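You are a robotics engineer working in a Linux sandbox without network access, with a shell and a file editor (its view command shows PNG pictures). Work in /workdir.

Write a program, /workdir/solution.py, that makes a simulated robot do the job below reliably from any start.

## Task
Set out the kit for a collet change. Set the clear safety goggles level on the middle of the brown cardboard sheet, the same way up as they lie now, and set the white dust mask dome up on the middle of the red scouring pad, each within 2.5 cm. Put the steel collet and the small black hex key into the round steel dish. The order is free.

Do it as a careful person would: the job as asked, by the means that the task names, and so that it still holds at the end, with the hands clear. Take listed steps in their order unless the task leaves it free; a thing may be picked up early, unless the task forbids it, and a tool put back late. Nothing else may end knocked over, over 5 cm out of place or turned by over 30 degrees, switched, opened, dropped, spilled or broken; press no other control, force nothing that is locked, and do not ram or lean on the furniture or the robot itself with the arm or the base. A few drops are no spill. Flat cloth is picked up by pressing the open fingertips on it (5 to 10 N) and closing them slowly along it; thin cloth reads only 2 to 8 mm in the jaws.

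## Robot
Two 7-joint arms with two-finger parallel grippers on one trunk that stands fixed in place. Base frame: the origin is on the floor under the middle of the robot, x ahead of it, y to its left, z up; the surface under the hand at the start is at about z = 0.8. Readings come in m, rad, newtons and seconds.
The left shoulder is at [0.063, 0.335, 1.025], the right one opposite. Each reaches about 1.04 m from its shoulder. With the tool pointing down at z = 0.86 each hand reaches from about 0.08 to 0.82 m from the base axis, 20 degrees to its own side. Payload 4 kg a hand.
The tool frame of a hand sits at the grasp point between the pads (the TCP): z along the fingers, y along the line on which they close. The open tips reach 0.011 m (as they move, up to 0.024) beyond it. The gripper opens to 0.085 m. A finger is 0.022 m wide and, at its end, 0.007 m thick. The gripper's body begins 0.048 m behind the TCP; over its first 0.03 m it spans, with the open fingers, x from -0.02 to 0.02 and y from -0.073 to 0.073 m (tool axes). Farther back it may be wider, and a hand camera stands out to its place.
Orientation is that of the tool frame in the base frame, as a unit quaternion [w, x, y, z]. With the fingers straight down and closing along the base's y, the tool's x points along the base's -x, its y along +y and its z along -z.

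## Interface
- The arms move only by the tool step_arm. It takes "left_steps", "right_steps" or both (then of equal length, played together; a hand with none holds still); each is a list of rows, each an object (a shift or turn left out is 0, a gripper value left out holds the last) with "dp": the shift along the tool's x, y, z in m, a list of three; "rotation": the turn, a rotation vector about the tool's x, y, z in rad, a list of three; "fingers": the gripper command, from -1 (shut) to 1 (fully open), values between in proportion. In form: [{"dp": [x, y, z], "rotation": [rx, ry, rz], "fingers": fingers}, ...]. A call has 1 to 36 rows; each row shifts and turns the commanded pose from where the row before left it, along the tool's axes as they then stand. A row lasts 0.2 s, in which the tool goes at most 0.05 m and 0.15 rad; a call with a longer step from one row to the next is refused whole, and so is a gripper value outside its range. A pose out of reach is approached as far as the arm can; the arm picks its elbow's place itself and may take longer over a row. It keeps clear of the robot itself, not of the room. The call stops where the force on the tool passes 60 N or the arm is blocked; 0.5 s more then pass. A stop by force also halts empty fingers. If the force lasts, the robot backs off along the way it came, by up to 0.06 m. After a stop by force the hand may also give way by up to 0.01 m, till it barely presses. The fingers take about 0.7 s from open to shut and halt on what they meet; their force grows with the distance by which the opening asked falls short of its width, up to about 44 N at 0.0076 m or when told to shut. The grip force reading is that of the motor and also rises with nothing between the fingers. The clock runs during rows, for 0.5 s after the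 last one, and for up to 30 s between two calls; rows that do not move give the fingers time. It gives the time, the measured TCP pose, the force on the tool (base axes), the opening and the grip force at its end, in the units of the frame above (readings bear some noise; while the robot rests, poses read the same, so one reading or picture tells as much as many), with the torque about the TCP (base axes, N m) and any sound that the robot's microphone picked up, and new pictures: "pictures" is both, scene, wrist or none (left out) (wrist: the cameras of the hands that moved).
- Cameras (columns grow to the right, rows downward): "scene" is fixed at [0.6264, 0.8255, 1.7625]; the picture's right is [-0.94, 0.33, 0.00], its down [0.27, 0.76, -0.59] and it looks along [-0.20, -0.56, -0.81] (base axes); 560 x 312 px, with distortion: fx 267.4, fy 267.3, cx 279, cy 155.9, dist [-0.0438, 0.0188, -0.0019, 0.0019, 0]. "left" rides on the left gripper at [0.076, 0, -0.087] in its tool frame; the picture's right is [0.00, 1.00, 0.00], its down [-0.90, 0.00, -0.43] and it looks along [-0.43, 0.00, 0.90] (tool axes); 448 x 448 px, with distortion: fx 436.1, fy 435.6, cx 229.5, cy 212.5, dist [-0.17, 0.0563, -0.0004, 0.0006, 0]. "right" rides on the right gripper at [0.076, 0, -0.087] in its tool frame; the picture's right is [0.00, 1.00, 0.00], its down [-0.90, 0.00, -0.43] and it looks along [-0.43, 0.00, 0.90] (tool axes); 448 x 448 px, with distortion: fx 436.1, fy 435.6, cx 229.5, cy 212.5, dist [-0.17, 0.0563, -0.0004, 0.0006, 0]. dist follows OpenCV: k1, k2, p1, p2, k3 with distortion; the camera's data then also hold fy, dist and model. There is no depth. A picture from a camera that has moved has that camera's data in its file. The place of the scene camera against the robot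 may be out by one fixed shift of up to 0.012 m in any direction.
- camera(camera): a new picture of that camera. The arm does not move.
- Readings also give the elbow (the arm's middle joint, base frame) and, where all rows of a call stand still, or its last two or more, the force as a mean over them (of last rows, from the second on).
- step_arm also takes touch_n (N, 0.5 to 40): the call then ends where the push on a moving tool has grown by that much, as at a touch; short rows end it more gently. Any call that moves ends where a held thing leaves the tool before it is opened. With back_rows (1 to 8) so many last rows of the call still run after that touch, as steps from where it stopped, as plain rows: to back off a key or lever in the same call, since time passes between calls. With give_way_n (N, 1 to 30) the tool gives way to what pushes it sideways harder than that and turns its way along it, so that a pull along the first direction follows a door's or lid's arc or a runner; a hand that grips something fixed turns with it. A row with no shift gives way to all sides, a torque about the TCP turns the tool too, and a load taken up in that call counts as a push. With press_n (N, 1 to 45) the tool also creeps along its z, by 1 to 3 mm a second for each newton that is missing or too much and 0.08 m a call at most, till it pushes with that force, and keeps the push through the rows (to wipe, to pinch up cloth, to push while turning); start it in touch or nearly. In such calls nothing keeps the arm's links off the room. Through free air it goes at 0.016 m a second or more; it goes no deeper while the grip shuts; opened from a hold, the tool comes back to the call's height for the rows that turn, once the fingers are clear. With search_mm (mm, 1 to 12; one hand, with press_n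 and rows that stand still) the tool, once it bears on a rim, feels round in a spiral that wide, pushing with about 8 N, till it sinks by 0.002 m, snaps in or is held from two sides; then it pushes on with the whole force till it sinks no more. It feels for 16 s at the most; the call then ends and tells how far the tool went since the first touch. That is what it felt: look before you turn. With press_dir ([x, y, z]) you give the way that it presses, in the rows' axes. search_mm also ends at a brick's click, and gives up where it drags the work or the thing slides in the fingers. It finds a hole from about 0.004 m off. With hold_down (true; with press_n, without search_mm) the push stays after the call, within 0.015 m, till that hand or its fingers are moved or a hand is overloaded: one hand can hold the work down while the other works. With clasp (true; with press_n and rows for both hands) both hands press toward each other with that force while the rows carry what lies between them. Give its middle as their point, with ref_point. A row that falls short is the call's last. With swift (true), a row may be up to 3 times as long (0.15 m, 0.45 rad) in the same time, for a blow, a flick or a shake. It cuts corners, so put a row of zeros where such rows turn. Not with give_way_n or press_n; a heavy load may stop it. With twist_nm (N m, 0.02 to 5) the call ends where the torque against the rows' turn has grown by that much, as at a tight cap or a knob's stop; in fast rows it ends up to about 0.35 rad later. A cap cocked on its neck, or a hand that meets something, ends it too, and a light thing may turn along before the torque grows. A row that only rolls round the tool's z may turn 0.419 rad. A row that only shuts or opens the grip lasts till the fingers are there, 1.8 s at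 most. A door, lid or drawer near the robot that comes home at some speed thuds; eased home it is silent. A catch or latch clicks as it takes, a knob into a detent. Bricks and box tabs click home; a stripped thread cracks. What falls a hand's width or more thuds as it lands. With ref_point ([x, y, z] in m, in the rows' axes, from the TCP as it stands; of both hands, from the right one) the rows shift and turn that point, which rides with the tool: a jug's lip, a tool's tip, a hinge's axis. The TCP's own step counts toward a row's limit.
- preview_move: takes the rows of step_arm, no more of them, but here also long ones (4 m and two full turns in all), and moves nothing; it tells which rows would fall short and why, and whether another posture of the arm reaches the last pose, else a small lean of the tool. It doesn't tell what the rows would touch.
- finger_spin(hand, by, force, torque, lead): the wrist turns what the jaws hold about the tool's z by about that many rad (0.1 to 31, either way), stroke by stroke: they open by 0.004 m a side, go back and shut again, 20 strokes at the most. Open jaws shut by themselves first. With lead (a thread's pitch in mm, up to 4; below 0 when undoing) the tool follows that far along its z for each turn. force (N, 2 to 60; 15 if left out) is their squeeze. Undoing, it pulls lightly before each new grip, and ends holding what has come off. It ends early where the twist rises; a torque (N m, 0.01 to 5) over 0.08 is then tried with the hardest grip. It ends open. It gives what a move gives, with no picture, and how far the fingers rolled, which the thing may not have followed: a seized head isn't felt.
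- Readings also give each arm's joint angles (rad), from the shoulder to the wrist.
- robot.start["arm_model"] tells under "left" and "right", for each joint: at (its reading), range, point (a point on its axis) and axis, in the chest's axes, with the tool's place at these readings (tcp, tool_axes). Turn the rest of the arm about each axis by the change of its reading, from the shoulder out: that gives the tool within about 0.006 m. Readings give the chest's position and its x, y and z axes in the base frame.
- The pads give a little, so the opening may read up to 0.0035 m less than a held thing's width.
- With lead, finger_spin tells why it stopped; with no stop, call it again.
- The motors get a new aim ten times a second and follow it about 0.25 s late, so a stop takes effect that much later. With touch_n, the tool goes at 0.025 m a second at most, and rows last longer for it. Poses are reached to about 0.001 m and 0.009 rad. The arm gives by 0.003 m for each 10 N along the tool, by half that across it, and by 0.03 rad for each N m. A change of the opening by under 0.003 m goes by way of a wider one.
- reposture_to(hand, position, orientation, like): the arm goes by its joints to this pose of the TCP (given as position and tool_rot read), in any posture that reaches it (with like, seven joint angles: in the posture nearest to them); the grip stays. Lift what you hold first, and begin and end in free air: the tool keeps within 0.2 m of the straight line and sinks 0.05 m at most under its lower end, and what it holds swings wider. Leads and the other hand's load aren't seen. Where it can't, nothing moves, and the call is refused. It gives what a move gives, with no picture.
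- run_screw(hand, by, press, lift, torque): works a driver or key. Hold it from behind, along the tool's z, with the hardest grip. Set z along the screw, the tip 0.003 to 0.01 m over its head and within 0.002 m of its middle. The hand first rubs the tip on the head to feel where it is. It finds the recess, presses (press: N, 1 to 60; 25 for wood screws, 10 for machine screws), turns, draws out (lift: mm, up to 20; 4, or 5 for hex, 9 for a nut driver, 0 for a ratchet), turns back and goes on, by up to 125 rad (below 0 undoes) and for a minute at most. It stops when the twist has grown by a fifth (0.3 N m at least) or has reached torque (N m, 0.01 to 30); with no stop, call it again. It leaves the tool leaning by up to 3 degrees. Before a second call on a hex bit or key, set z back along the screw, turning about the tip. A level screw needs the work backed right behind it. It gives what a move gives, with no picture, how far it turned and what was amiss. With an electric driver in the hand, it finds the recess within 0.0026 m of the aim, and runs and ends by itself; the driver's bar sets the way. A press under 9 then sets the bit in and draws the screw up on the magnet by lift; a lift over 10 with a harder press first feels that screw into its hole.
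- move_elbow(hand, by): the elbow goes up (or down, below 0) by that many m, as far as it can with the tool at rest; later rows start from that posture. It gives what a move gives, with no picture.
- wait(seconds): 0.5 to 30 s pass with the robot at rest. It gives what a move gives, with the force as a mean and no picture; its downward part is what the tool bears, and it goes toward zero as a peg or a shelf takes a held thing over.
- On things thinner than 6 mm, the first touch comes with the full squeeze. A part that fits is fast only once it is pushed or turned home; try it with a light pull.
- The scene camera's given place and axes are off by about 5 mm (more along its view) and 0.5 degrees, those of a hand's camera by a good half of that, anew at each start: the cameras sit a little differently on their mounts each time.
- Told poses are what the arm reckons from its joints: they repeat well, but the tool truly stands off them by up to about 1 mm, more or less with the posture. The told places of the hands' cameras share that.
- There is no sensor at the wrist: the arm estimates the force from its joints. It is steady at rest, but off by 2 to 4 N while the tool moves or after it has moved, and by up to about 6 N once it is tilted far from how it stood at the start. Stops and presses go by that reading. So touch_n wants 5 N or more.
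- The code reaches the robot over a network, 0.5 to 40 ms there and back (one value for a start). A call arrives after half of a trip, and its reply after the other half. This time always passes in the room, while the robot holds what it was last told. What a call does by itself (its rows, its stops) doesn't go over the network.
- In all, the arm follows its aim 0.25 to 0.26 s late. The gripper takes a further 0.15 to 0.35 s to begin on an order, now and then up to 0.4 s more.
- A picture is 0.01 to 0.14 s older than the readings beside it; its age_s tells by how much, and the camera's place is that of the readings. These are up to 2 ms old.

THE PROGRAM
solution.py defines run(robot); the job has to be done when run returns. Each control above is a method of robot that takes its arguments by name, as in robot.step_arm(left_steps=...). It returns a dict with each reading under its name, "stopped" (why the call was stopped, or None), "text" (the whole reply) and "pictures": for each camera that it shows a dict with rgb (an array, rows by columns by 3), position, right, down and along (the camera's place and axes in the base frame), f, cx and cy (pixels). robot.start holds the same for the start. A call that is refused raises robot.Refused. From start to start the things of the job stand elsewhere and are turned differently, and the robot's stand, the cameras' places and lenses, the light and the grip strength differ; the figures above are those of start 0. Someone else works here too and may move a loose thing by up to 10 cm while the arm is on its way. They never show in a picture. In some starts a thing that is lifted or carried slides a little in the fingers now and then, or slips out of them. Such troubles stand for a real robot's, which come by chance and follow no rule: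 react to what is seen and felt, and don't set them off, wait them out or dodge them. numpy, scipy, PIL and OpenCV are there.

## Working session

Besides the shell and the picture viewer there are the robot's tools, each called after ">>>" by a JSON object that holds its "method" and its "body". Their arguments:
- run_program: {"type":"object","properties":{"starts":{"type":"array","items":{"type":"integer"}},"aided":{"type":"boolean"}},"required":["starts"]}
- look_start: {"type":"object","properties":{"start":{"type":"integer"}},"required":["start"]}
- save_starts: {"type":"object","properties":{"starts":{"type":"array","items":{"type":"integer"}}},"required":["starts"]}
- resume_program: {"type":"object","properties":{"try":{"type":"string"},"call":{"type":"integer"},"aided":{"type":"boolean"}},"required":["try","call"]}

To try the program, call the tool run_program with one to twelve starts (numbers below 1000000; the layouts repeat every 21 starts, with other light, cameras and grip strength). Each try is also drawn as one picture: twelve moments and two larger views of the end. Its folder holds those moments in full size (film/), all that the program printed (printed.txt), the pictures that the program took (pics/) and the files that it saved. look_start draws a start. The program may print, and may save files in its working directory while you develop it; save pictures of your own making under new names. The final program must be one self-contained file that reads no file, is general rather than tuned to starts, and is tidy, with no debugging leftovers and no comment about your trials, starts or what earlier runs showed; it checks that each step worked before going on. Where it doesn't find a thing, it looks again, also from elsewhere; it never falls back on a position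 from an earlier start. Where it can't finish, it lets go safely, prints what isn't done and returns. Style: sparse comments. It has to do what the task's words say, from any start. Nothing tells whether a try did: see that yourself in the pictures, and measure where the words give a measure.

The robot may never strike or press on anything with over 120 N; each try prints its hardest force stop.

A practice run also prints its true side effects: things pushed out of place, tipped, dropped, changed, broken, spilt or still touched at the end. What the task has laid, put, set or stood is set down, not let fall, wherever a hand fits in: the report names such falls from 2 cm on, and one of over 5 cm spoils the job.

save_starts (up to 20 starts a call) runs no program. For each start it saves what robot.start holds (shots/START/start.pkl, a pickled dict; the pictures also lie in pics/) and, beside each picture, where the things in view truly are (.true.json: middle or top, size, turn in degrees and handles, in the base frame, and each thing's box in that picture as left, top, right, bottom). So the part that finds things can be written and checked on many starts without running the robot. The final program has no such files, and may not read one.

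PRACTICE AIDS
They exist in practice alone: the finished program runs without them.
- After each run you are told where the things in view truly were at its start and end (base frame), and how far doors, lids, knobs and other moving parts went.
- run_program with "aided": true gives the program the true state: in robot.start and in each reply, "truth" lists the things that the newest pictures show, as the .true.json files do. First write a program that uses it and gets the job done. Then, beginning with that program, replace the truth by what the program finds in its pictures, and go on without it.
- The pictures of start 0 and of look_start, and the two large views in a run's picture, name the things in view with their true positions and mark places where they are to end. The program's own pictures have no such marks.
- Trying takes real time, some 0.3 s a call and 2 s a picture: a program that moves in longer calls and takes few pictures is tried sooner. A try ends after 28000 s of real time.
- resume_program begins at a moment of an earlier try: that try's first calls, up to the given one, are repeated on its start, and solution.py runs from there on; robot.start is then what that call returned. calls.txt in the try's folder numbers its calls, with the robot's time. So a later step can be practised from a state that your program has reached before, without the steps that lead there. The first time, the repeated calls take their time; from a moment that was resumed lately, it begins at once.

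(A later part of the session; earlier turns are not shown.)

View /workdir/view/a.png

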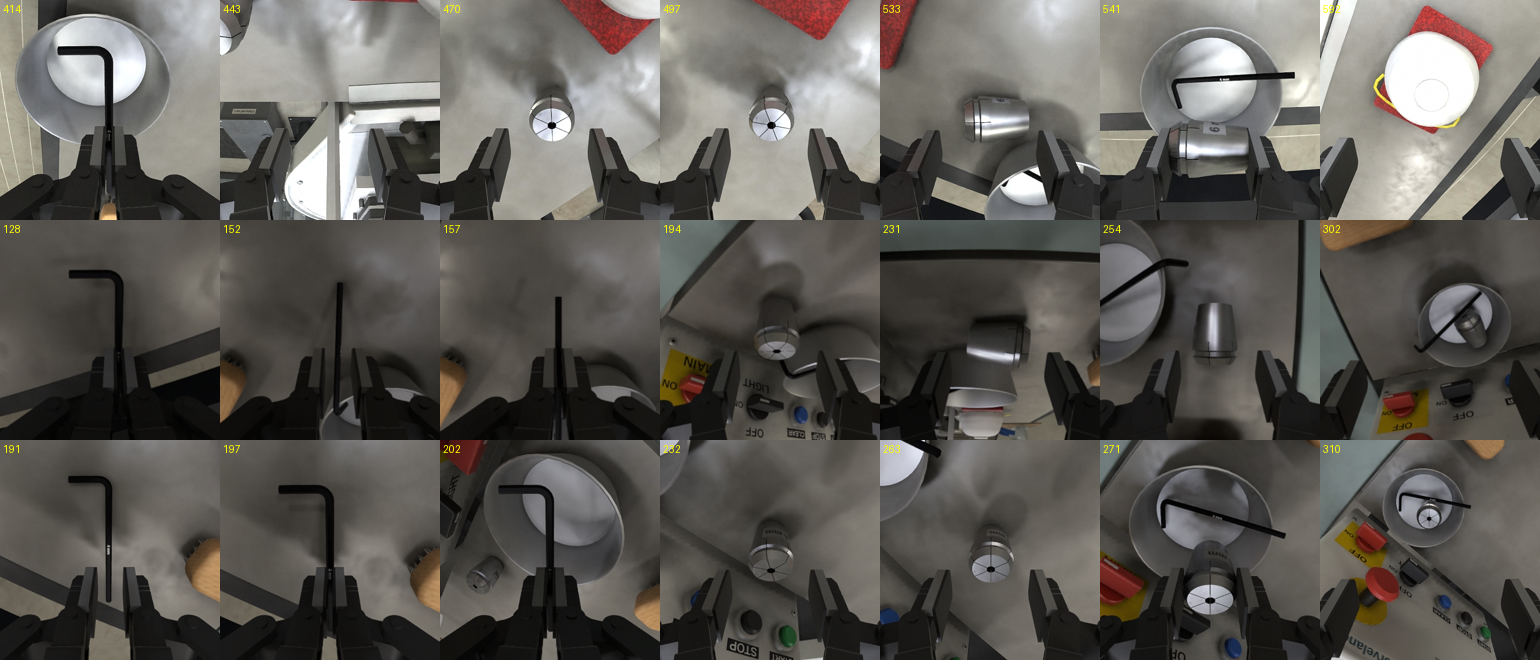

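```bash
cd /workdir; awk 'length>120' solution.py; cmp dev/clean.py solution.py; wc -l solution.py; sed -n 1,330p solution.py
```

```text
1279 solution.py
"""Set out the kit for a collet change: goggles on the cardboard, mask on the pad, key and collet in the dish."""
from collections import namedtuple
from contextlib import suppress
from copy import copy
from functools import lru_cache, partial
from itertools import cycle, product

import cv2
import numpy as np
from scipy.interpolate import CubicSpline
from scipy.spatial.transform import Rotation

BENCH = 0.8
OPEN = 0.085
UP = np.array([0.0, 0.0, 1.0])

# A hand's poses use axes with x ahead and z up while the fingers point down; TOOL maps them to the tool's axes.
TOOL = np.diag([-1.0, 1.0, -1.0])
EYE = np.array([-0.076, 0.0, 0.087])
SIDESTEP = 0.06
POSTURE = [-0.9, 0.45, -1.4, 1.45, 0.45, 1.7, 2.55]

SLABS = {"pad": (0.15, 0.10, 0.009), "sheet": (0.25, 0.23, 0.005), "brush": (0.095, 0.036, 0.034)}
DISH_FLOOR, DISH_RIM = (0.0395, 0.004), (0.0502, 0.041)
KEY_TIP, KEY_BEND, KEY_HOOK = np.array([[0.05, 0, 0], [-0.05, 0, 0], [-0.05, -0.026, 0]])
COLLET_PROFILE = [(0.012, -0.021), (0.0143, -0.005), (0.0165, 0.012), (0.0135, 0.021)]
MASK_PROFILE = [(0.06, 0.0), (0.054, 0.025), (0.046, 0.043), (0.017, 0.063)]


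# ---------------------------------------------------------------- geometry

def heading(degrees):
    angle = np.radians(degrees)
    return np.stack([np.cos(angle), np.sin(angle), np.zeros_like(angle)], -1)


def bearing(vector):
    return np.degrees(np.arctan2(vector[1], vector[0]))


def wrap(degrees):
    return (degrees + 180) % 360 - 180


def above(place, height):
    return np.array([place[0], place[1], BENCH + height])


def apart(a, b):
    return np.hypot(a[0] - b[0], a[1] - b[1])


def lattice(*axes):
    return np.stack(np.meshgrid(*axes, indexing="ij"), -1).reshape(-1, len(axes))


def block(x, y, z, step=0.012):
    return lattice(*(np.linspace(a, b, 2 + int((b - a) / step)) for a, b in (x, y, z)))


def revolve(profile, count=20):
    return np.vstack([radius * heading(np.arange(count) * 360 / count) + z * UP for radius, z in profile])


class Pose:
    """A place with a turn about the vertical, a lean that raises its x axis and a roll about that axis, in degrees."""

    def __init__(self, at, yaw=0.0, lean=0.0, roll=0.0):
        self.at = np.array(at, float)
        self.yaw, self.lean, self.roll = self.angles = np.array([yaw, lean, roll], float)
        self.axes = Rotation.from_euler("ZYX", [yaw, -lean, roll], degrees=True).as_matrix()

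    @classmethod
    def of(cls, at, axes):
        yaw, pitch, roll = Rotation.from_matrix(axes).as_euler("ZYX", degrees=True)
        return cls(at, yaw, -pitch, roll)

    def world(self, points):
        return self.at + np.asarray(points) @ self.axes.T

    def local(self, points):
        return (points - self.at) @ self.axes

    def inverse(self):
        return Pose.of(-self.at @ self.axes, self.axes.T)

    def __matmul__(self, other):
        return Pose.of(self.world(other.at), self.axes @ other.axes)

    def moved(self, shift):
        return Pose(self.at + shift, *self.angles)

    def slid(self, shift):
        return Pose(self.world(shift), *self.angles)

    def with_yaw(self, yaw):
        return Pose(self.at, yaw, self.lean, self.roll)

    def steps_to(self, goal, step, degrees):
        shift, swing = goal.at - self.at, goal.angles - self.angles
        count = int(max(np.linalg.norm(shift) / step, np.abs(swing).sum() / degrees)) + 1
        return [Pose(self.at + t * shift, *(self.angles + t * swing)) for t in np.arange(1, count + 1) / count]


def tip_reach(opening):
    return np.interp(opening, [0, 0.025, 0.045, 0.065, OPEN], [0.0243, 0.0238, 0.0218, 0.018, 0.011])


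def finger_parts(opening):
    inner, tip = opening / 2, -tip_reach(opening)
    parts = [block((-0.011, 0.011), (inner, inner + 0.007), (tip, tip + 0.038)),
             block((-0.008, 0.008), (inner + 0.007, inner + 0.0135), (tip + 0.006, tip + 0.043), 0.009),
             block((-0.018, 0.018), (inner, inner + 0.03), (tip + 0.044, tip + 0.07), 0.02),
             block((-0.02, 0.02), (0, 0.066 + opening / 12), (0.048, 0.09), 0.025)]
    return parts + [part * [1, -1, 1] for part in parts]


@lru_cache
def hand_points(opening):
    wrist = revolve([(0.043, z) for z in np.arange(0.09, 0.24, 0.025)], 12)
    connector = block((0.04, 0.057), (-0.02, 0.02), (0.074, 0.12), 0.025)
    camera = block((-0.1, -0.064), (-0.016, 0.016), (0.076, 0.112), 0.02)
    sensor_bar = block((-0.079, -0.03), (-0.05, 0.05), (0.125, 0.16), 0.04)
    return np.vstack(finger_parts(opening) + [wrist, connector, camera, sensor_bar])


def strap_points(degrees):
    """The goggles' strap, which droops towards its back; x points there from the visor."""
    radius = CubicSpline(range(-96, 97, 24), [72.6, 84.9, 85.6, 81, 78.4, 81, 85.6, 84.9, 72.6])(degrees)
    height = CubicSpline(range(-96, 97, 48), [39, 19, 9, 19, 39])(degrees)
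    return (radius[:, None] * heading(degrees) + height[:, None] * UP) / 1000


SHAPES = {"key": np.vstack([np.linspace(KEY_TIP, KEY_BEND, 26), np.linspace(KEY_BEND, KEY_HOOK, 7)]),
          "collet": revolve(COLLET_PROFILE, 12),
          "mask": revolve(MASK_PROFILE),
          "goggles": revolve([(0.085, 0.0), (0.085, 0.038), (0.085, 0.076), (0.04, 0.0)])}


# ---------------------------------------------------------------- vision

# Round edges: radius, height, brighter side (1 inside, -1 outside, 0 either), weight.
DISH_EDGES = [(DISH_FLOOR[0], 0.003, 1, 0.6), (*DISH_RIM, 0, 0.4)]
COLLET_EDGES = [(0.0135, 0.042, 1, 0.4), (0.0028, 0.042, -1, 0.4), (0.0163, 0.034, 0, 0.2)]
VALVE_EDGES = [(0.016, 0.062, 0, 1.0)]


def log_colour(rgb):
    return np.log(cv2.GaussianBlur(np.float32(rgb), (0, 0), 0.8) + 6)


def colour_cast(pictures):
    colour = np.vstack([log_colour(picture["rgb"])[::4, ::4].reshape(-1, 3) for picture in pictures])
    tint = colour - colour.mean(1, keepdims=True)
    return np.median(tint, 0)


class View:
    def __init__(self, picture, shift=(0, 0, 0), cast=(0, 0, 0)):
        self.eye = np.asarray(picture["position"], float) + shift
        self.axes = np.array([picture["right"], picture["down"], picture["along"]], float)
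        self.focal = np.float32([picture["f"], picture.get("fy", picture["f"])])
        self.centre = np.float32([picture["cx"], picture["cy"]])
        self.scale = self.focal[0] * 0.94 / (self.eye[2] - BENCH)
        self.distortion = np.float32(picture.get("dist", np.zeros(5)))
        colour = log_colour(picture["rgb"]) - np.float32(cast)
        self.light = colour.mean(2)
        self.red = colour[..., 0] - colour[..., 1]
        self.blue = colour[..., 2] - colour[..., 1]
        self.free = np.pad(np.ones_like(self.light[8:-8, 8:-8]), 8)

    def pixels(self, points):
        local = np.float32((points - self.eye) @ self.axes.T)
        x, y = (np.clip(local[..., i] / np.maximum(local[..., 2], 1e-3), -2, 2) for i in (0, 1))
        k1, k2, p1, p2, k3 = self.distortion
        r = x * x + y * y
        gain = 1 + r * (k1 + r * (k2 + r * k3))
        bent = [x * gain + 2 * p1 * x * y + p2 * (r + 2 * x * x), y * gain + 2 * p2 * x * y + p1 * (r + 2 * y * y)]
        return np.stack(bent, -1) * self.focal + self.centre

    def seen_from(self, pose):
        view = copy(self)
        view.eye, view.axes = pose.local(self.eye), self.axes @ pose.axes
        return view

    def silhouette(self, points):
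        hull = cv2.convexHull(self.pixels(points).astype(np.int32))
        return cv2.polylines(cv2.fillConvexPoly(np.zeros_like(self.free), hull, 1), [hull], True, 1, 12)

    def hide(self, points):
        self.free *= 1 - self.silhouette(points)

    def sample(self, image, points):
        """The image's values at a 2-D array of points, and whether each point is in sight."""
        values, seen = [], []
        for start in range(0, len(points), 20000):
            where = self.pixels(points[start:start + 20000])
            values.append(cv2.remap(np.float32(image), where, None, cv2.INTER_LINEAR, borderMode=cv2.BORDER_REPLICATE))
            seen.append(cv2.remap(self.free, where, None, cv2.INTER_NEAREST))
        return np.vstack(values), np.vstack(seen)

    def coloured(self, name):
        red, blue = self.red, self.blue
        return {"red": (red > 0.5) & (blue > -0.4),
                "brown": (red > 0.06) & (red < 0.4) & (blue < -0.09) & (blue > -0.5) & (red - blue > 0.22),
                "yellow": (np.abs(red) < 0.2) & (blue < -0.55),
                "green": (red < -0.45) & (blue < -0.25),
                "blue": (blue - red > 0.33) & (blue > 0.18)}[name]


class Patch:
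    """A level grid over an area of the bench, which is given by its lowest and highest corner."""

    def __init__(self, area, step):
        x, y = (np.arange(a, max(b, a + 0.01), step) for a, b in zip(*area))
        self.step = step
        self.grid = lattice(x, y, [BENCH]).reshape(len(x), len(y), 3)

    def at(self, height):
        return self.grid + height * UP

    def colour(self, views, name, height):
        """How much of each cell has the colour, and whether any view shows the cell."""
        samples = np.array([view.sample(view.coloured(name), self.at(height)) for view in views])
        seen = samples[:, 1].sum(0)
        return samples.prod(1).sum(0) / np.maximum(seen, 1), seen > 0

    def offsets(self, reach):
        ticks = np.arange(-int(reach / self.step) - 1, int(reach / self.step) + 2) * self.step
        return lattice(ticks, ticks, [0]).reshape(len(ticks), len(ticks), 3)

    def peak(self, score):
        i, j = np.unravel_index(np.argmax(score[1:-1, 1:-1]), np.subtract(score.shape, 2))
        place = self.grid[i + 1, j + 1].copy()
        for axis, (a, b, c) in enumerate((score[i:i + 3, j + 1], score[i + 1, j:j + 3])):
            place[axis] += self.step * np.clip((c - a) / (2 * (2 * b - a - c) + 1e-9), -0.5, 0.5)
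        return float(score[i + 1, j + 1]), place


def around(place, reach):
    return place[:2] - reach, place[:2] + reach


def correlate(image, kernel):
    return cv2.filter2D(np.float32(image), -1, np.float32(kernel), borderType=cv2.BORDER_CONSTANT)


def best(results):
    return max(results, key=lambda result: result[0], default=(0.0, None))


def widened(area, margin):
    return area[0] - margin, area[1] + margin


def placed(trials, points):
    """The points of a thing for many trial poses, each a row of x, y, z, yaw, lean and roll."""
    axes = Rotation.from_euler("ZYX", trials[:, 3:] * [1, -1, 1], degrees=True).as_matrix()
    return trials[:, None, :3] + np.asarray(points) @ axes.transpose(0, 2, 1)


def turned(spots, step, lean=0):
    yaws = np.arange(0, 360, step)
    return np.c_[np.repeat(spots, len(yaws), 0), np.tile(lattice(yaws, [lean], [0]), (len(spots), 1))]


def evolve(score, trials, spread):
    """The best pose and its score, by varying the best trials less and less."""
    if not len(trials):
        return 0.0, None
    random = np.random.default_rng(0)
    for scale in (1, 1, 0.7, 0.5, 0.35, 0.25, 0.15, 0.1):
        fittest = trials[np.argsort(score(trials))[-100:]]
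        varied = np.repeat(fittest, 2000 // len(fittest), 0)
        trials = np.vstack([fittest, varied + scale * np.array(spread) * random.normal(size=varied.shape)])
    scores = score(trials)
    winner = trials[np.argmax(scores)]
    return float(scores.max()), Pose(winner[:3], *winner[3:])


def evidence(views, images, points, least_seen=0.75):
    """The mean of the views' images over each row of points; rows that are largely out of sight count for less."""
    samples = np.array([view.sample(image, points) for view, image in zip(views, images)])
    return samples.prod(1).sum((0, 2)) / np.maximum(samples[:, 1].sum((0, 2)), least_seen * points.shape[1])


def mounting_error(picture, pose, light):
    """The hand camera's shift on its mount, from where the open fingers show in its pictures."""
    view = View(picture)
    points, outward = [], []
    for side, t in product((-1, 1), np.linspace(0.15, 0.85, 6)):
        inner = 0.04265
        points += [[-0.011, side * (inner + 0.006 * t), -0.011], [-0.011 + 0.022 * t, side * inner, -0.011],
                   [0.011, side * (inner + 0.0018 * t), -0.011 + 0.033 * t]]
        outward += [[-0.5, 0, -0.7], [0, -side, 0], [0, -side, 0]]
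    shift = np.zeros(3)
    for reach, gap in ((0.012, 0.0007), (0.003, 0.0003)):
        shifts = shift + lattice(*[np.linspace(-reach, reach, 25)] * 3)
        outside, inside = (view.sample(light, pose.world(points + s * np.array(outward) - shifts[:, None]))[0]
                           for s in (gap, -gap))
        shift = shifts[np.argmax(np.tanh((outside - inside) / 0.5).mean(1))]
    return shift + [0.0028, 0, 0]


def edge_score(view, patch, edges, level=0.0):
    total = 0
    for radius, height, brighter, weight in edges:
        light, seen = view.sample(view.light, patch.at(level + height))
        gx, gy = np.gradient(cv2.GaussianBlur(light, (0, 0), 0.7))
        scale = cv2.erode(seen, None) / np.sqrt(gx * gx + gy * gy + 0.015 ** 2)
        gx, gy = gx * scale, gy * scale
        x, y, _ = np.moveaxis(patch.offsets(radius + 0.002), -1, 0)
        ring = np.exp(-((np.hypot(x, y) - radius) / 0.0008) ** 2)
        ring, angle = ring / ring.sum(), np.arctan2(y, x)
        if brighter:
            gx, gy = -brighter * gx, -brighter * gy
        else:
            gx, gy, angle = gx * gx - gy * gy, 2 * gx * gy, 2 * angle
        agreement = correlate(gx, ring * np.cos(angle)) + correlate(gy, ring * np.sin(angle))
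        total = total + weight * agreement / np.maximum(correlate(seen, ring), 0.8)
    return total


def find_console(views, area):
    """The place on the bench below the green button, which has the blue one 0.1 m to its right."""
    patch = Patch(area, 0.002)
    green, blue = (cv2.GaussianBlur(patch.colour(views, name, 0.05)[0], (0, 0), 3) for name in ("green", "blue"))
    score, place = patch.peak(np.sqrt(green * np.roll(blue, 50, 1)))
    return score, Pose(place + [0.004, 0, 0])
```

```bash
cd /workdir; sed -n 330,800p solution.py
```

```text
def find_dish(views, area):
    patch = Patch(widened(area, 0.05), 0.001)
    score, place = best(patch.peak(edge_score(view, patch, DISH_EDGES)) for view in views)
    return score, Pose(place)


def dome_score(view, grid):
    """How sharply a white dome at each place of a grid stands out along its outline."""
    places, outward = grid.reshape(-1, 1, 3), revolve([(1, 0)], 24)
    rays = places[:, None] + revolve(MASK_PROFILE, 24).reshape(-1, 24, 3) - view.eye
    farthest = np.argmax((rays * outward).sum(-1, keepdims=True) / -rays[..., 2:], 1)
    outline = view.eye + np.take_along_axis(rays, farthest[:, None], 1)[:, 0]
    rings = [places + revolve([(0.034, 0.051)], 24), outline - 0.004 * outward, outline + 0.004 * outward]
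    (top, inside, outside), seen = np.stack([view.sample(view.light, ring) for ring in rings], 1)
    white = np.clip((top - np.percentile(view.light[view.free > 0], 25)) / 0.35, 0, 1)
    contrast = np.clip((inside - outside) / 0.25, 0, 1) * white * seen.all(0)
    return (contrast.mean(1) / np.maximum(seen.all(0).mean(1), 0.75)).reshape(grid.shape[:2])


def find_mask(views, area, level=0.0):
    """By its outline and yellow strap; the valve on top refines the place unless glare washes it out."""
    coarse = Patch(widened(area, 0.07), 0.004)
    nearby = np.linalg.norm(coarse.offsets(0.085), axis=-1) < 0.085
    strap = np.interp(correlate(coarse.colour(views, "yellow", level + 0.01)[0], nearby), (0, 6), (0.6, 1))
    score, place, view = best((*coarse.peak(strap * dome_score(view, coarse.at(level))), view) for view in views)
    fine = Patch(around(place, 0.026), 0.001)
    _, place = fine.peak(dome_score(view, fine.at(level)) + edge_score(view, fine, VALVE_EDGES, level))
    return score, Pose(above(place, level))


def find_collet(views, area, level=0.0):
    patch = Patch(widened(area, 0.015), 0.001)
    score, place = best(patch.peak(edge_score(view, patch, COLLET_EDGES, level)) for view in views)
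    return score, Pose(above(place, level + 0.021))


def find_lying_collet(views, area, level=0.0, is_free=None):
    """By strokes along its cone and round its ends and groove, which the edges in the picture have to follow."""
    def skin(x, radius, turn):
        return [x, radius * np.sin(np.radians(turn)), radius * np.cos(np.radians(turn))]

    strokes = [skin(x, radius, turn) for turn in (-90, -35, 35, 90)
               for x, radius in np.linspace((-0.02, 0.012), (0.008, 0.016), 5)]
    rings = [(-0.0215, 0.012), (0.011, 0.016), (0.015, 0.015), (0.021, 0.012)]
    strokes += [skin(x, radius, turn) for x, radius in rings for turn in np.linspace(-70, 70, 5)]
    grains, spots = [], []
    grid = Patch(area, 0.004).at(level + 0.015)
    for view in views:
        down, right = np.gradient(view.light)
        grain = (right + 1j * down) ** 2
        parts = cv2.GaussianBlur(np.dstack([grain.real, grain.imag, np.abs(grain)]), (0, 0), 1)
        grains.append(parts / (parts[..., 2:] + 0.02 ** 2))
        busy, seen = view.sample(cv2.GaussianBlur(grains[-1][..., 2], (0, 0), 0.008 * view.scale), grid)
        spots.append(grid[busy * seen > 0.55])

    def score(trials):
        total = count = 0
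        for view, grain in zip(views, grains):
            rays = view.eye - trials[:, :3]
            facing = np.degrees(np.arctan2((rays * heading(trials[:, 3] - 90)).sum(1), rays[:, 2]))
            points = placed(np.c_[trials[:, :5], facing], strokes).reshape(len(trials), -1, 5, 3)
            angles = 2 * np.angle(np.diff(view.pixels(points) @ [1, 1j])).reshape(len(trials), -1)
            values, seen = view.sample(grain, (points[:, :, 1:] + points[:, :, :-1]).reshape(len(trials), -1, 3) / 2)
            total -= seen * (values[..., 0] * np.cos(angles) + values[..., 1] * np.sin(angles))
            count += seen.mean(1)
        lengthwise, crosswise = total.reshape(len(trials), 2, -1).mean(2).T.clip(0)
        return np.sqrt(lengthwise * crosswise) / np.maximum(count, 0.8)

    spots = np.unique(np.vstack(spots), axis=0)
    fit, axis = evolve(score, turned(spots[is_free(spots)] if is_free else spots, 20, 8), (0.002, 0.002, 0, 6, 0, 0))
    return fit, axis and axis @ Pose((0, 0, 0), 0, -90)


def find_slab(views, area, name, cover=None):
    """A coloured rectangle; what the points of its cover, the mask or the goggles, hide doesn't count against it."""
    length, width, height = SLABS[name]
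    reach = np.hypot(length, width) / 2 + 0.015
    patch = Patch(widened(area, reach), 0.003)
    share, seen = patch.colour(views, "red" if name == "pad" else "brown", height)
    hidden = np.zeros_like(share)
    if cover is not None:
        shadows = [view.sample(view.silhouette(cover), patch.at(height))[0] for view in views]
        hidden = (1 - share) * cv2.dilate(np.max(shadows, 0), None, iterations=2)
    results = []
    for yaw in range(0, 180, 2):
        beyond = (np.abs(Pose((0, 0, 0), yaw).local(patch.offsets(reach))) - [length / 2, width / 2, 1]).max(-1)
        inside = np.clip(0.5 - beyond / patch.step, 0, 1)
        border = (beyond < 0.012) * (1 - inside)
        inside, border = inside / inside.sum(), border / border.sum()
        score = correlate(seen * (2 * share - 1 + hidden), inside) / np.maximum(1 - correlate(hidden, inside), 0.2)
        results.append((*patch.peak(cv2.GaussianBlur(score - correlate(share, border), (0, 0), 0.7)), yaw))
    score, place, yaw = best(results)
    return score, Pose(place, yaw)


def find_goggles(views, area, level=0.0):
    """By the blue strap and its ends."""
    blues = [np.float32(view.coloured("blue")) for view in views]
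    wide = [cv2.dilate(blue, None, iterations=int(0.005 * view.scale)) for view, blue in zip(views, blues)]
    sharp = [np.sqrt(cv2.GaussianBlur(blue, (0, 0), 0.0015 * view.scale)) for view, blue in zip(views, blues)]
    strap, beyond = strap_points(np.linspace(-88, 88, 45)), strap_points(np.array([-96, -93, 93, 96]))
    grid = Patch(widened(area, 0.08), 0.004).at(level + 0.009)
    trials = turned(grid[np.any([np.prod(view.sample(blue, grid), 0) for view, blue in zip(views, wide)], 0)], 6)
    if not len(trials):
        return 0.0, None
    trials[:, :3] = placed(trials, -strap_points(np.zeros(1)))[:, 0]
    trials = trials[np.argsort(evidence(views, wide, placed(trials, strap[::4]), 0.5))[-500:]]

    def score(trials):
        return evidence(views, sharp, placed(trials, strap), 0.5) - 0.1 * evidence(views, sharp, placed(trials, beyond))

    return evolve(score, trials, (0.002, 0.002, 0, 2, 0, 0))


def follow_goggles(view, goggles):
    offsets = lattice(*[np.linspace(-0.006, 0.006, 7)] * 2, [0])
    strap = goggles.world(strap_points(np.linspace(-80, 80, 41)))
    return evidence([view], [view.coloured("blue")], strap + offsets[:, None], 0.4).max() ** 4, goggles


def thin_dark(view, scale):
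    disc = cv2.getStructuringElement(cv2.MORPH_ELLIPSE, (2 * int(0.005 * scale) + 3,) * 2)
    grey = (view.blue - view.red < 0.33) & (view.red < 0.45)
    depth = cv2.morphologyEx(view.light, cv2.MORPH_BLACKHAT, disc) * grey
    return cv2.GaussianBlur(np.clip((depth - 0.17) / 0.55, 0, 1), (0, 0), 0.0008 * scale)


def shaft_score(views, darks, trials, half=0.048, beyond=(0.0535, 0.058, 0.066)):
    least_seen = np.where(trials[:, 4], 1.7, 0.8)
    inside = evidence(views, darks, placed(trials, lattice(np.linspace(-half, half, 12), [0], [0])), least_seen)
    clears = [1 - dark for dark in darks]
    ends = [evidence(views, clears, placed(trials, side * lattice(beyond, [0], [0]))) for side in (-1, 1)]
    return inside - 0.25 * (2 - sum(ends))


def find_hook(views, darks, shafts):
    """How clearly the short arm shows at the near end of one of the shafts, and the key's pose by it."""
    trials = np.array([[*shaft.at, shaft.yaw, shaft.lean, roll] for shaft, roll in product(shafts, range(-90, 270, 3))])

    def along(distances, offsets=(0,)):
        lines = [KEY_BEND - lattice([x], distances, [0]) for x in offsets]
        return np.max([evidence(views, darks, placed(trials, line)) for line in lines], 0)

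    nearby = np.linspace(-0.006, 0.006, 5)
    crossing = np.minimum(along([0.034, 0.039], nearby), along([-0.009, -0.014], nearby))
    scores = along([0.009, 0.013, 0.017, 0.021, 0.0245]) - 0.4 * along([0.029, 0.034]) - 0.8 * crossing
    scores -= 0.15 * np.abs(np.sin(np.radians(trials[:, 5])))
    winner = trials[np.argmax(scores)]
    return scores.max(), Pose(winner[:3], *winner[3:])


def find_key(views, area, level=0.0):
    """Flat or propped up; a short arm that doesn't show hangs over the bench's near edge."""
    darks = [thin_dark(view, view.scale) for view in views]
    grid = Patch(area, 0.002).at(level + 0.002)
    spots = grid[np.prod(views[0].sample(darks[0], grid), 0) > 0.6]
    if not len(spots):
        return 0.0, None
    flat = turned(spots[::1 + len(spots) // 1500], 3)
    flat = flat[np.abs(wrap(flat[:, 3])) <= 90]
    flat = flat[np.argsort(shaft_score(views[:1], darks, flat, 0.03, (0.068, 0.08)))[-600:]]

    raised = np.repeat(flat, 30, 0)
    heights, slopes = np.random.default_rng(0).uniform((0, -0.8), (0.06, 0.8), (len(raised), 2)).T
    rays = views[0].eye - raised[:, :3]
    rays /= rays[:, 2:]
    x, y, z = (heading(raised[:, 3]) + slopes[:, None] * rays).T
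    raised[:, :3] += heights[:, None] * rays
    raised[:, 3:5] = np.degrees([np.arctan2(y, x), np.arctan2(z, np.hypot(x, y))]).T

    def score(trials):
        lowest = trials[:, 2] - 0.05 * np.abs(np.sin(np.radians(trials[:, 4])))
        astray = (np.abs(lowest - BENCH - 0.022) > 0.026) | (box_distance(trials[:, :2], *area) > 0)
        return shaft_score(views, darks, trials) - astray - 0.003 * np.maximum(np.abs(trials[:, 4]) - 30, 0)

    fit, shaft = evolve(score, flat, (0.002, 0.002, 0, 1.5, 0, 0))
    propped_fit, propped = evolve(score, raised, (0.002, 0.002, 0.003, 2, 4, 0))
    if level == DISH_FLOOR[1] or propped_fit > fit + 0.06:
        fit, shaft = propped_fit, propped
    if shaft.world([KEY_TIP, KEY_BEND])[:, 2].max() < BENCH + level + 0.012:
        shaft = Pose(above(shaft.at, level + 0.002), shaft.yaw)
    shafts = sorted([shaft, Pose(shaft.at, shaft.yaw + 180, -shaft.lean)], key=lambda pose: abs(wrap(pose.yaw)))
    hook, key = find_hook(views, darks, shafts)
    if hook < 0.45:
        return 0.9 * fit, Pose(shaft.at, shafts[0].yaw, shafts[0].lean, 90)
    return fit, key if shaft.lean else Pose(key.at, key.yaw, 0, 180 * (key.roll > 90))


def follow_key(view, key):
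    darks = [thin_dark(view, view.focal[0] / np.linalg.norm(key.at - view.eye))]
    offsets = np.linspace(-0.006, 0.006, 25)[:, None] * heading(key.yaw + 90)
    scores = evidence([view], darks, key.world(SHAPES["key"][1:24]) + offsets[:, None], 0.35)
    return scores.max(), key.moved(offsets[scores > scores.max() - 0.1].mean(0))


def find_held_key(view, hand, hold):
    """Where the key sits in the hand, by its short arm; it can slide and pivot between the pads."""
    if not -0.072 < hold.world(KEY_BEND)[0] < 0.06:
        return 0.0, hold
    views, darks = [view.seen_from(hand)], [thin_dark(view, view.focal[0] / 0.11)]
    marks = [(0.7, [(0, -0.01, 0), (0, -0.017, 0), (0, -0.0245, 0)]), (0.3, [(0.01, 0, 0), (0.02, 0, 0)]),
             (-0.5, [(0, -0.0275, 0), (0, -0.032, 0)]), (-0.5, [(0, 0.007, 0), (0, 0.012, 0)]),
             (-0.1, [(-0.0035, -0.017, 0), (0.0035, -0.017, 0)])]

    def depth(trials):
        return trials[:, 2] - trials[:, 0] * np.tan(np.radians(trials[:, 4])) * np.cos(np.radians(trials[:, 3]))

    before = np.array([[*hold.at, *hold.angles]])

    def score(trials):
        fit = sum(weight * evidence(views, darks, placed(trials, KEY_BEND + points)) for weight, points in marks)
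        change = np.abs(trials - before) @ [1, 0, 0, 0.01, 0.002, 0.002]
        return fit - change - 30 * np.abs(depth(trials) - depth(before))

    trials = before + lattice(np.arange(-0.016, 0.017, 0.002), [0], [0], [0], range(-20, 21, 5), range(-180, 180, 15))
    fit, found = evolve(score, trials, (0.001, 0.001, 0.0005, 0.5, 3, 4))
    hangs_down = abs(found.axes[1, 1]) < 0.45
    return fit, Pose(hold.at, hold.yaw, hold.lean, 90) if hangs_down else found


# ---------------------------------------------------------------- clearance

# Boxes from the place below the green button: console, buttons, switches, emergency stop, guard post, guard, machine.
FIXTURES = [((0.008, -0.292, -0.2), (0.1, 0.038, 0.197)),
            ((-0.008, -0.115, 0.035), (0.02, 0.015, 0.065)),
            ((-0.025, -0.265, 0.037), (0.02, -0.152, 0.068)),
            ((-0.031, -0.236, 0.114), (0.02, -0.194, 0.156)),
            ((-0.012, 0.23, -0.2), (0.04, 0.272, 0.155)),
            ((0.03, 0.12, -0.2), (0.3, 0.272, 0.155)),
            ((0.035, 0.27, -0.2), (0.3, 0.55, 0.1))]
DRUMS = {"collet": [(0.0145, -0.021, -0.003), (0.0165, -0.003, 0.021)],
         "mask": [(0.06, -0.01, 0.035), (0.046, 0, 0.056), (0.018, 0, 0.063)],
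         "goggles": [(0.088, -0.01, 0.077)],
         "hollow": [(DISH_FLOOR[0], -0.01, DISH_RIM[1])]}


def box_distance(points, low, high):
    beyond = np.maximum(low - points, points - high)
    return np.linalg.norm(np.maximum(beyond, 0), axis=-1) + np.minimum(beyond.max(-1), 0)


def segment_distance(points, a, b):
    span = np.subtract(b, a)
    t = np.clip((points - a) @ span / (span @ span), 0, 1)
    return np.linalg.norm(points - a - t[..., None] * span, axis=-1)


def distance_to(name, pose, points):
    local = pose.local(points)
    section = np.stack([np.hypot(local[..., 0], local[..., 1]), local[..., 2]], -1)
    if name == "console":
        return np.min([box_distance(local, *box) for box in FIXTURES], 0)
    if name in SLABS:
        length, width, height = SLABS[name]
        return box_distance(local, (-length / 2, -width / 2, -0.1), (length / 2, width / 2, height))
    if name == "dish":
        return segment_distance(section, DISH_FLOOR, DISH_RIM) - 0.0015
    if name == "key":
        return np.minimum(*(segment_distance(local, KEY_BEND, end) for end in (KEY_TIP, KEY_HOOK))) - 0.0025
    return np.min([box_distance(section, (-1, bottom), (radius, top)) for radius, bottom, top in DRUMS[name]], 0)


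def clearance(things, points):
    return np.min([distance_to(name, pose, points) for name, pose in things.items()], 0)


def room(things, points, snug=()):
    """The clearance of point sets as a share of the wanted margin: 1 is ample, 0 touches."""
    share = np.ones(points.shape[:-2])
    flat = points.reshape(-1, 3)
    low, high = flat.min(0), flat.max(0)
    for name, pose in things.items():
        if name == "console" or box_distance(pose.at, low, high) < 0.19:
            margin = 0.022 if name == "console" else 0.005 if name in snug else 0.012
            share = np.minimum(share, distance_to(name, pose, points).min(-1) / margin)
    return share


# ---------------------------------------------------------------- hands

class Setback(Exception):
    """A step didn't work; the job has to look again before it goes on."""


class Hand:
    def __init__(self, robot, side):
        self.robot, self.side = robot, side
        self.sign = 1 if side == "left" else -1
        self.shoulder = np.array([0.063, 0.335 * self.sign, 1.025])
        self.range = self.shoulder[:2] - (0, 0.55), self.shoulder[:2] + (0.8, 0.55)
        self.read(robot.start)
        self.load = np.empty((0, 3))
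        self.pictures = [robot.start["pictures"][side]]
        self.shift, self.cast = np.zeros(3), np.zeros(3)

    def read(self, reply):
        w, *xyz = reply[f"{self.side}_tool_rot"]
        pose = Pose.of(reply[f"{self.side}_position"], Rotation.from_quat([*xyz, w]).as_matrix() @ TOOL)
        wrist = np.degrees(2.8 - reply[f"{self.side}_joint angles"][6])
        self.pose = pose.with_yaw(pose.yaw + self.sign * 360 * round((wrist - self.winding(pose)) / 360))
        self.opening = reply[f"{self.side}_grip_width"]
        self.squeeze = reply[f"{self.side}_grasp_force"]

    def winding(self, pose):
        """Degrees that the wrist is turned from its stop, which lies where the camera faces away from the shoulder."""
        return self.sign * (pose.yaw - bearing(pose.at - self.shoulder))

    def unwound(self, pose):
        return pose.with_yaw(pose.yaw - self.sign * 360 * np.floor((self.winding(pose) + 28) / 360))

    def overhead(self, place, lean=0, swing=0):
        pose = Pose(place, 0, lean)
        return pose.with_yaw(self.sign * (max(0, -5 - self.winding(pose)) + swing))

    def strain(self, pose):
        winding = self.winding(pose)
        stretch = np.linalg.norm(pose.world((0, 0, 0.31)) - self.shoulder)
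        return (max(0, 10 - winding, winding - 300) / 300 + abs(pose.yaw - self.pose.yaw) / 2500
                + 10 * max(0, stretch - 0.7, 0.26 - stretch) + max(0, abs(pose.lean) + abs(pose.roll) / 2 - 40) / 8)

    def body(self):
        return np.vstack([hand_points(round(self.opening, 3)), self.load])

    def load_height(self, pose):
        return pose.world(self.load)[:, 2].min() - BENCH if len(self.load) else 0.0

    def rows(self, path):
        rows = []
        for a, b in zip([self.pose] + path, path):
            swing = Rotation.from_matrix(a.axes.T @ b.axes).as_rotvec()
            rows.append({"dp": (TOOL @ a.local(b.at)).tolist(), "rotation": (TOOL @ swing).tolist()})
        return rows

    def send(self, rows, **options):
        reply = self.robot.step_arm(**{f"{self.side}_steps": rows}, **options)
        self.read(reply)
        return reply["stopped"]

    def path(self, goals, step, degrees):
        return [pose for a, b in zip([self.pose, *goals], goals) for pose in a.steps_to(b, step, degrees)]

    def reaches(self, *goals):
        rows = self.rows(self.path(goals, 0.15, 40))
        return "fall short" not in self.robot.preview_move(**{f"{self.side}_steps": rows})["text"]

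    def move(self, *goals, step=0.045):
        rows = self.rows(self.path(goals, step, 8.3))
        for start in range(0, len(rows), 36):
            stopped = self.send(rows[start:start + 36])
            if stopped:
                raise Setback(f"the {self.side} hand {stopped}")
        if np.linalg.norm(self.pose.at - goals[-1].at) > 0.008 or np.abs(self.pose.angles - goals[-1].angles).max() > 4:
            raise Setback(f"the {self.side} hand fell short")

    def feel(self, goal):
        """Go slowly to the goal or to the first touch; gives the distance that was left."""
        self.send(self.rows(self.path([goal], 0.004, 3))[:36], touch_n=6)
        return np.linalg.norm(self.pose.at - goal.at)

    def stroke(self, shift):
        rows = self.rows([self.pose] * 3 + self.path([self.pose.moved(shift)], 0.003, 3))
        self.send(rows, press_n=8, press_dir=(TOOL @ -self.pose.axes[2]).tolist())

    def go_home(self):
        """Rise, then take the elbow-out posture that the planning counts on."""
        self.send(self.rows(self.path([self.pose.moved((1.15 - self.pose.at[2]) * UP)], 0.035, 8)))
        home = Pose((0.4, 0.33 * self.sign, 1.15))
        *xyz, w = Rotation.from_matrix(home.axes @ TOOL).as_quat().tolist()
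        try:
            self.read(self.robot.reposture_to(hand=self.side, position=home.at.tolist(), orientation=[w, *xyz],
                                              like=POSTURE))
        except self.robot.Refused:
            self.send(self.rows(self.path([home.with_yaw(self.pose.yaw)], 0.035, 8)))

    def grip(self, opening):
        self.send([{"fingers": float(np.clip(2 * opening / OPEN - 1, -1, 1))}])

    def settle(self):
        self.read(self.robot.wait(seconds=1))

    def withdraw(self, opening):
        if opening > self.opening:
            self.grip(opening)
        self.move(self.pose.slid(0.055 * UP), step=0.012)
        self.grip(OPEN)

    def look_twice(self, sidestep):
        first = self.look()
        self.move(self.pose.moved(sidestep))
        return [first, self.look()]

    def look(self):
        picture = self.robot.camera(camera=self.side)["pictures"][self.side]
        if len(self.pictures) < 5 and self.opening > OPEN - 0.0005:
            self.pictures.append(picture)
            self.cast = colour_cast(self.pictures)
            self.shift = mounting_error(picture, self.pose, np.mean([View(p).light for p in self.pictures], 0))
        view = View(picture, self.pose.axes @ self.shift, self.cast)
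        for part in finger_parts(self.opening):
            view.hide(self.pose.world(part))
        return view


# ---------------------------------------------------------------- grasps and places

TARGETS = {"goggles": "sheet", "mask": "pad", "key": "dish", "collet": "dish"}

Grasp = namedtuple("Grasp", "pose width cost")
Held = namedtuple("Held", "name hold width rest yaw")

# Beyond the thing's width: the opening to approach, to grip and to let go, and the most that a hold may differ.
Jaws = namedtuple("Jaws", "approach grip release tolerance")
JAWS = {"goggles": Jaws(0.03, -1, 0.026, 0.008), "mask": Jaws(0.013, -0.0115, 0.018, 0.013),
        "key": Jaws(0.012, -1, 0.009, 0.0025), "collet": Jaws(0.016, -1, 0.007, 0.009)}
LIFT = {"goggles": 0.031, "mask": 0.025, "key": 0.018, "collet": 0.02}
HOVER = {"goggles": 0.032, "mask": 0.027, "key": 0.054, "collet": 0.047}


def is_upright(pose):
    return pose.axes[2, 2] > 0.7


def lowest(name, pose):
    return pose.world(SHAPES[name])[:, 2].min() - BENCH


def at_height(name, pose, height):
    return pose.moved((height - lowest(name, pose)) * UP)


def grasps(name, thing):
    yaws = range(0, 360, 15)
    if name == "goggles":
        return [Grasp(Pose(thing.world((-0.057, 0, 0.076)), thing.yaw + side, lean), 0.044, abs(lean) / 50)
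                for side, lean in product((90, -90), (0, 12, -12))]
    if name == "mask":
        return [Grasp(Pose(thing.at + 0.056 * UP, yaw, lean).slid(0.0235 * UP), 0.032, lean / 25)
                for yaw, lean in product(yaws, (0, 10))]
    if name == "key":
        spots = [((x, 0, 0), 0, 6 * abs(x - 0.005)) for x in (0.005, -0.015, 0.025, -0.032, 0.042)]
        spots += [((0.051, 0, 0), 0, 0.8), ((-0.05, -0.019, 0), 90, 0.9)]
        height = 0.017 if thing.lean else 0.0225
        return [Grasp(Pose(thing.world(spot), thing.yaw + turn + side, lean).slid(height * UP), 0.004,
                      cost + abs(lean) / 80 + side / 900)
                for (spot, turn, cost), side, lean in product(spots, (0, 180), (0, 12, -12, 26, -26))
                if not turn or thing.roll % 180 == 0]
    if is_upright(thing):
        return [Grasp(Pose(thing.at + 0.013 * UP, yaw, lean).slid(0.015 * UP), 0.032, (lean / 80) ** 2)
                for yaw, lean in product(yaws, (0, 10, 20, 28, 36))]
    spots = [(0.006, 0, 0.031), (0, 90, 0.042)]
    yaw = bearing(thing.axes[:, 2])
    return [Grasp(Pose(thing.world(z * UP), yaw + turn + side + skew, lean).slid((x, 0, 0.0145)), width,
                  abs(lean) / 200 + turn / 600 + 60 * abs(x) + abs(skew) / 40)
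            for (z, turn, width), side, skew, lean, x
            in product(spots, (0, 180), (0, 20, -20), (0, 22, -22, 34), (0, 0.006, -0.006))]


def key_rests(dish, roll):
    """The key is longer than the dish is wide: its bend goes on the floor, its long arm on the rim."""
    rests = []
    for yaw, twist in product(range(0, 360, 10), (0, -12, 12, -24, 24)):
        sideways, drop = -KEY_HOOK[1] * heading(roll + twist)[:2]
        height = DISH_FLOOR[1] + 0.0025 + max(drop, 0)
        bend = Pose(dish.at, yaw).world((-0.032, np.copysign(0.013, sideways), height))
        lean = np.degrees(np.arctan2(DISH_RIM[1] + 0.005 - height, 0.08))
        rests.append(Pose(bend, yaw, lean, roll + twist).slid(-KEY_BEND))
    return rests
```

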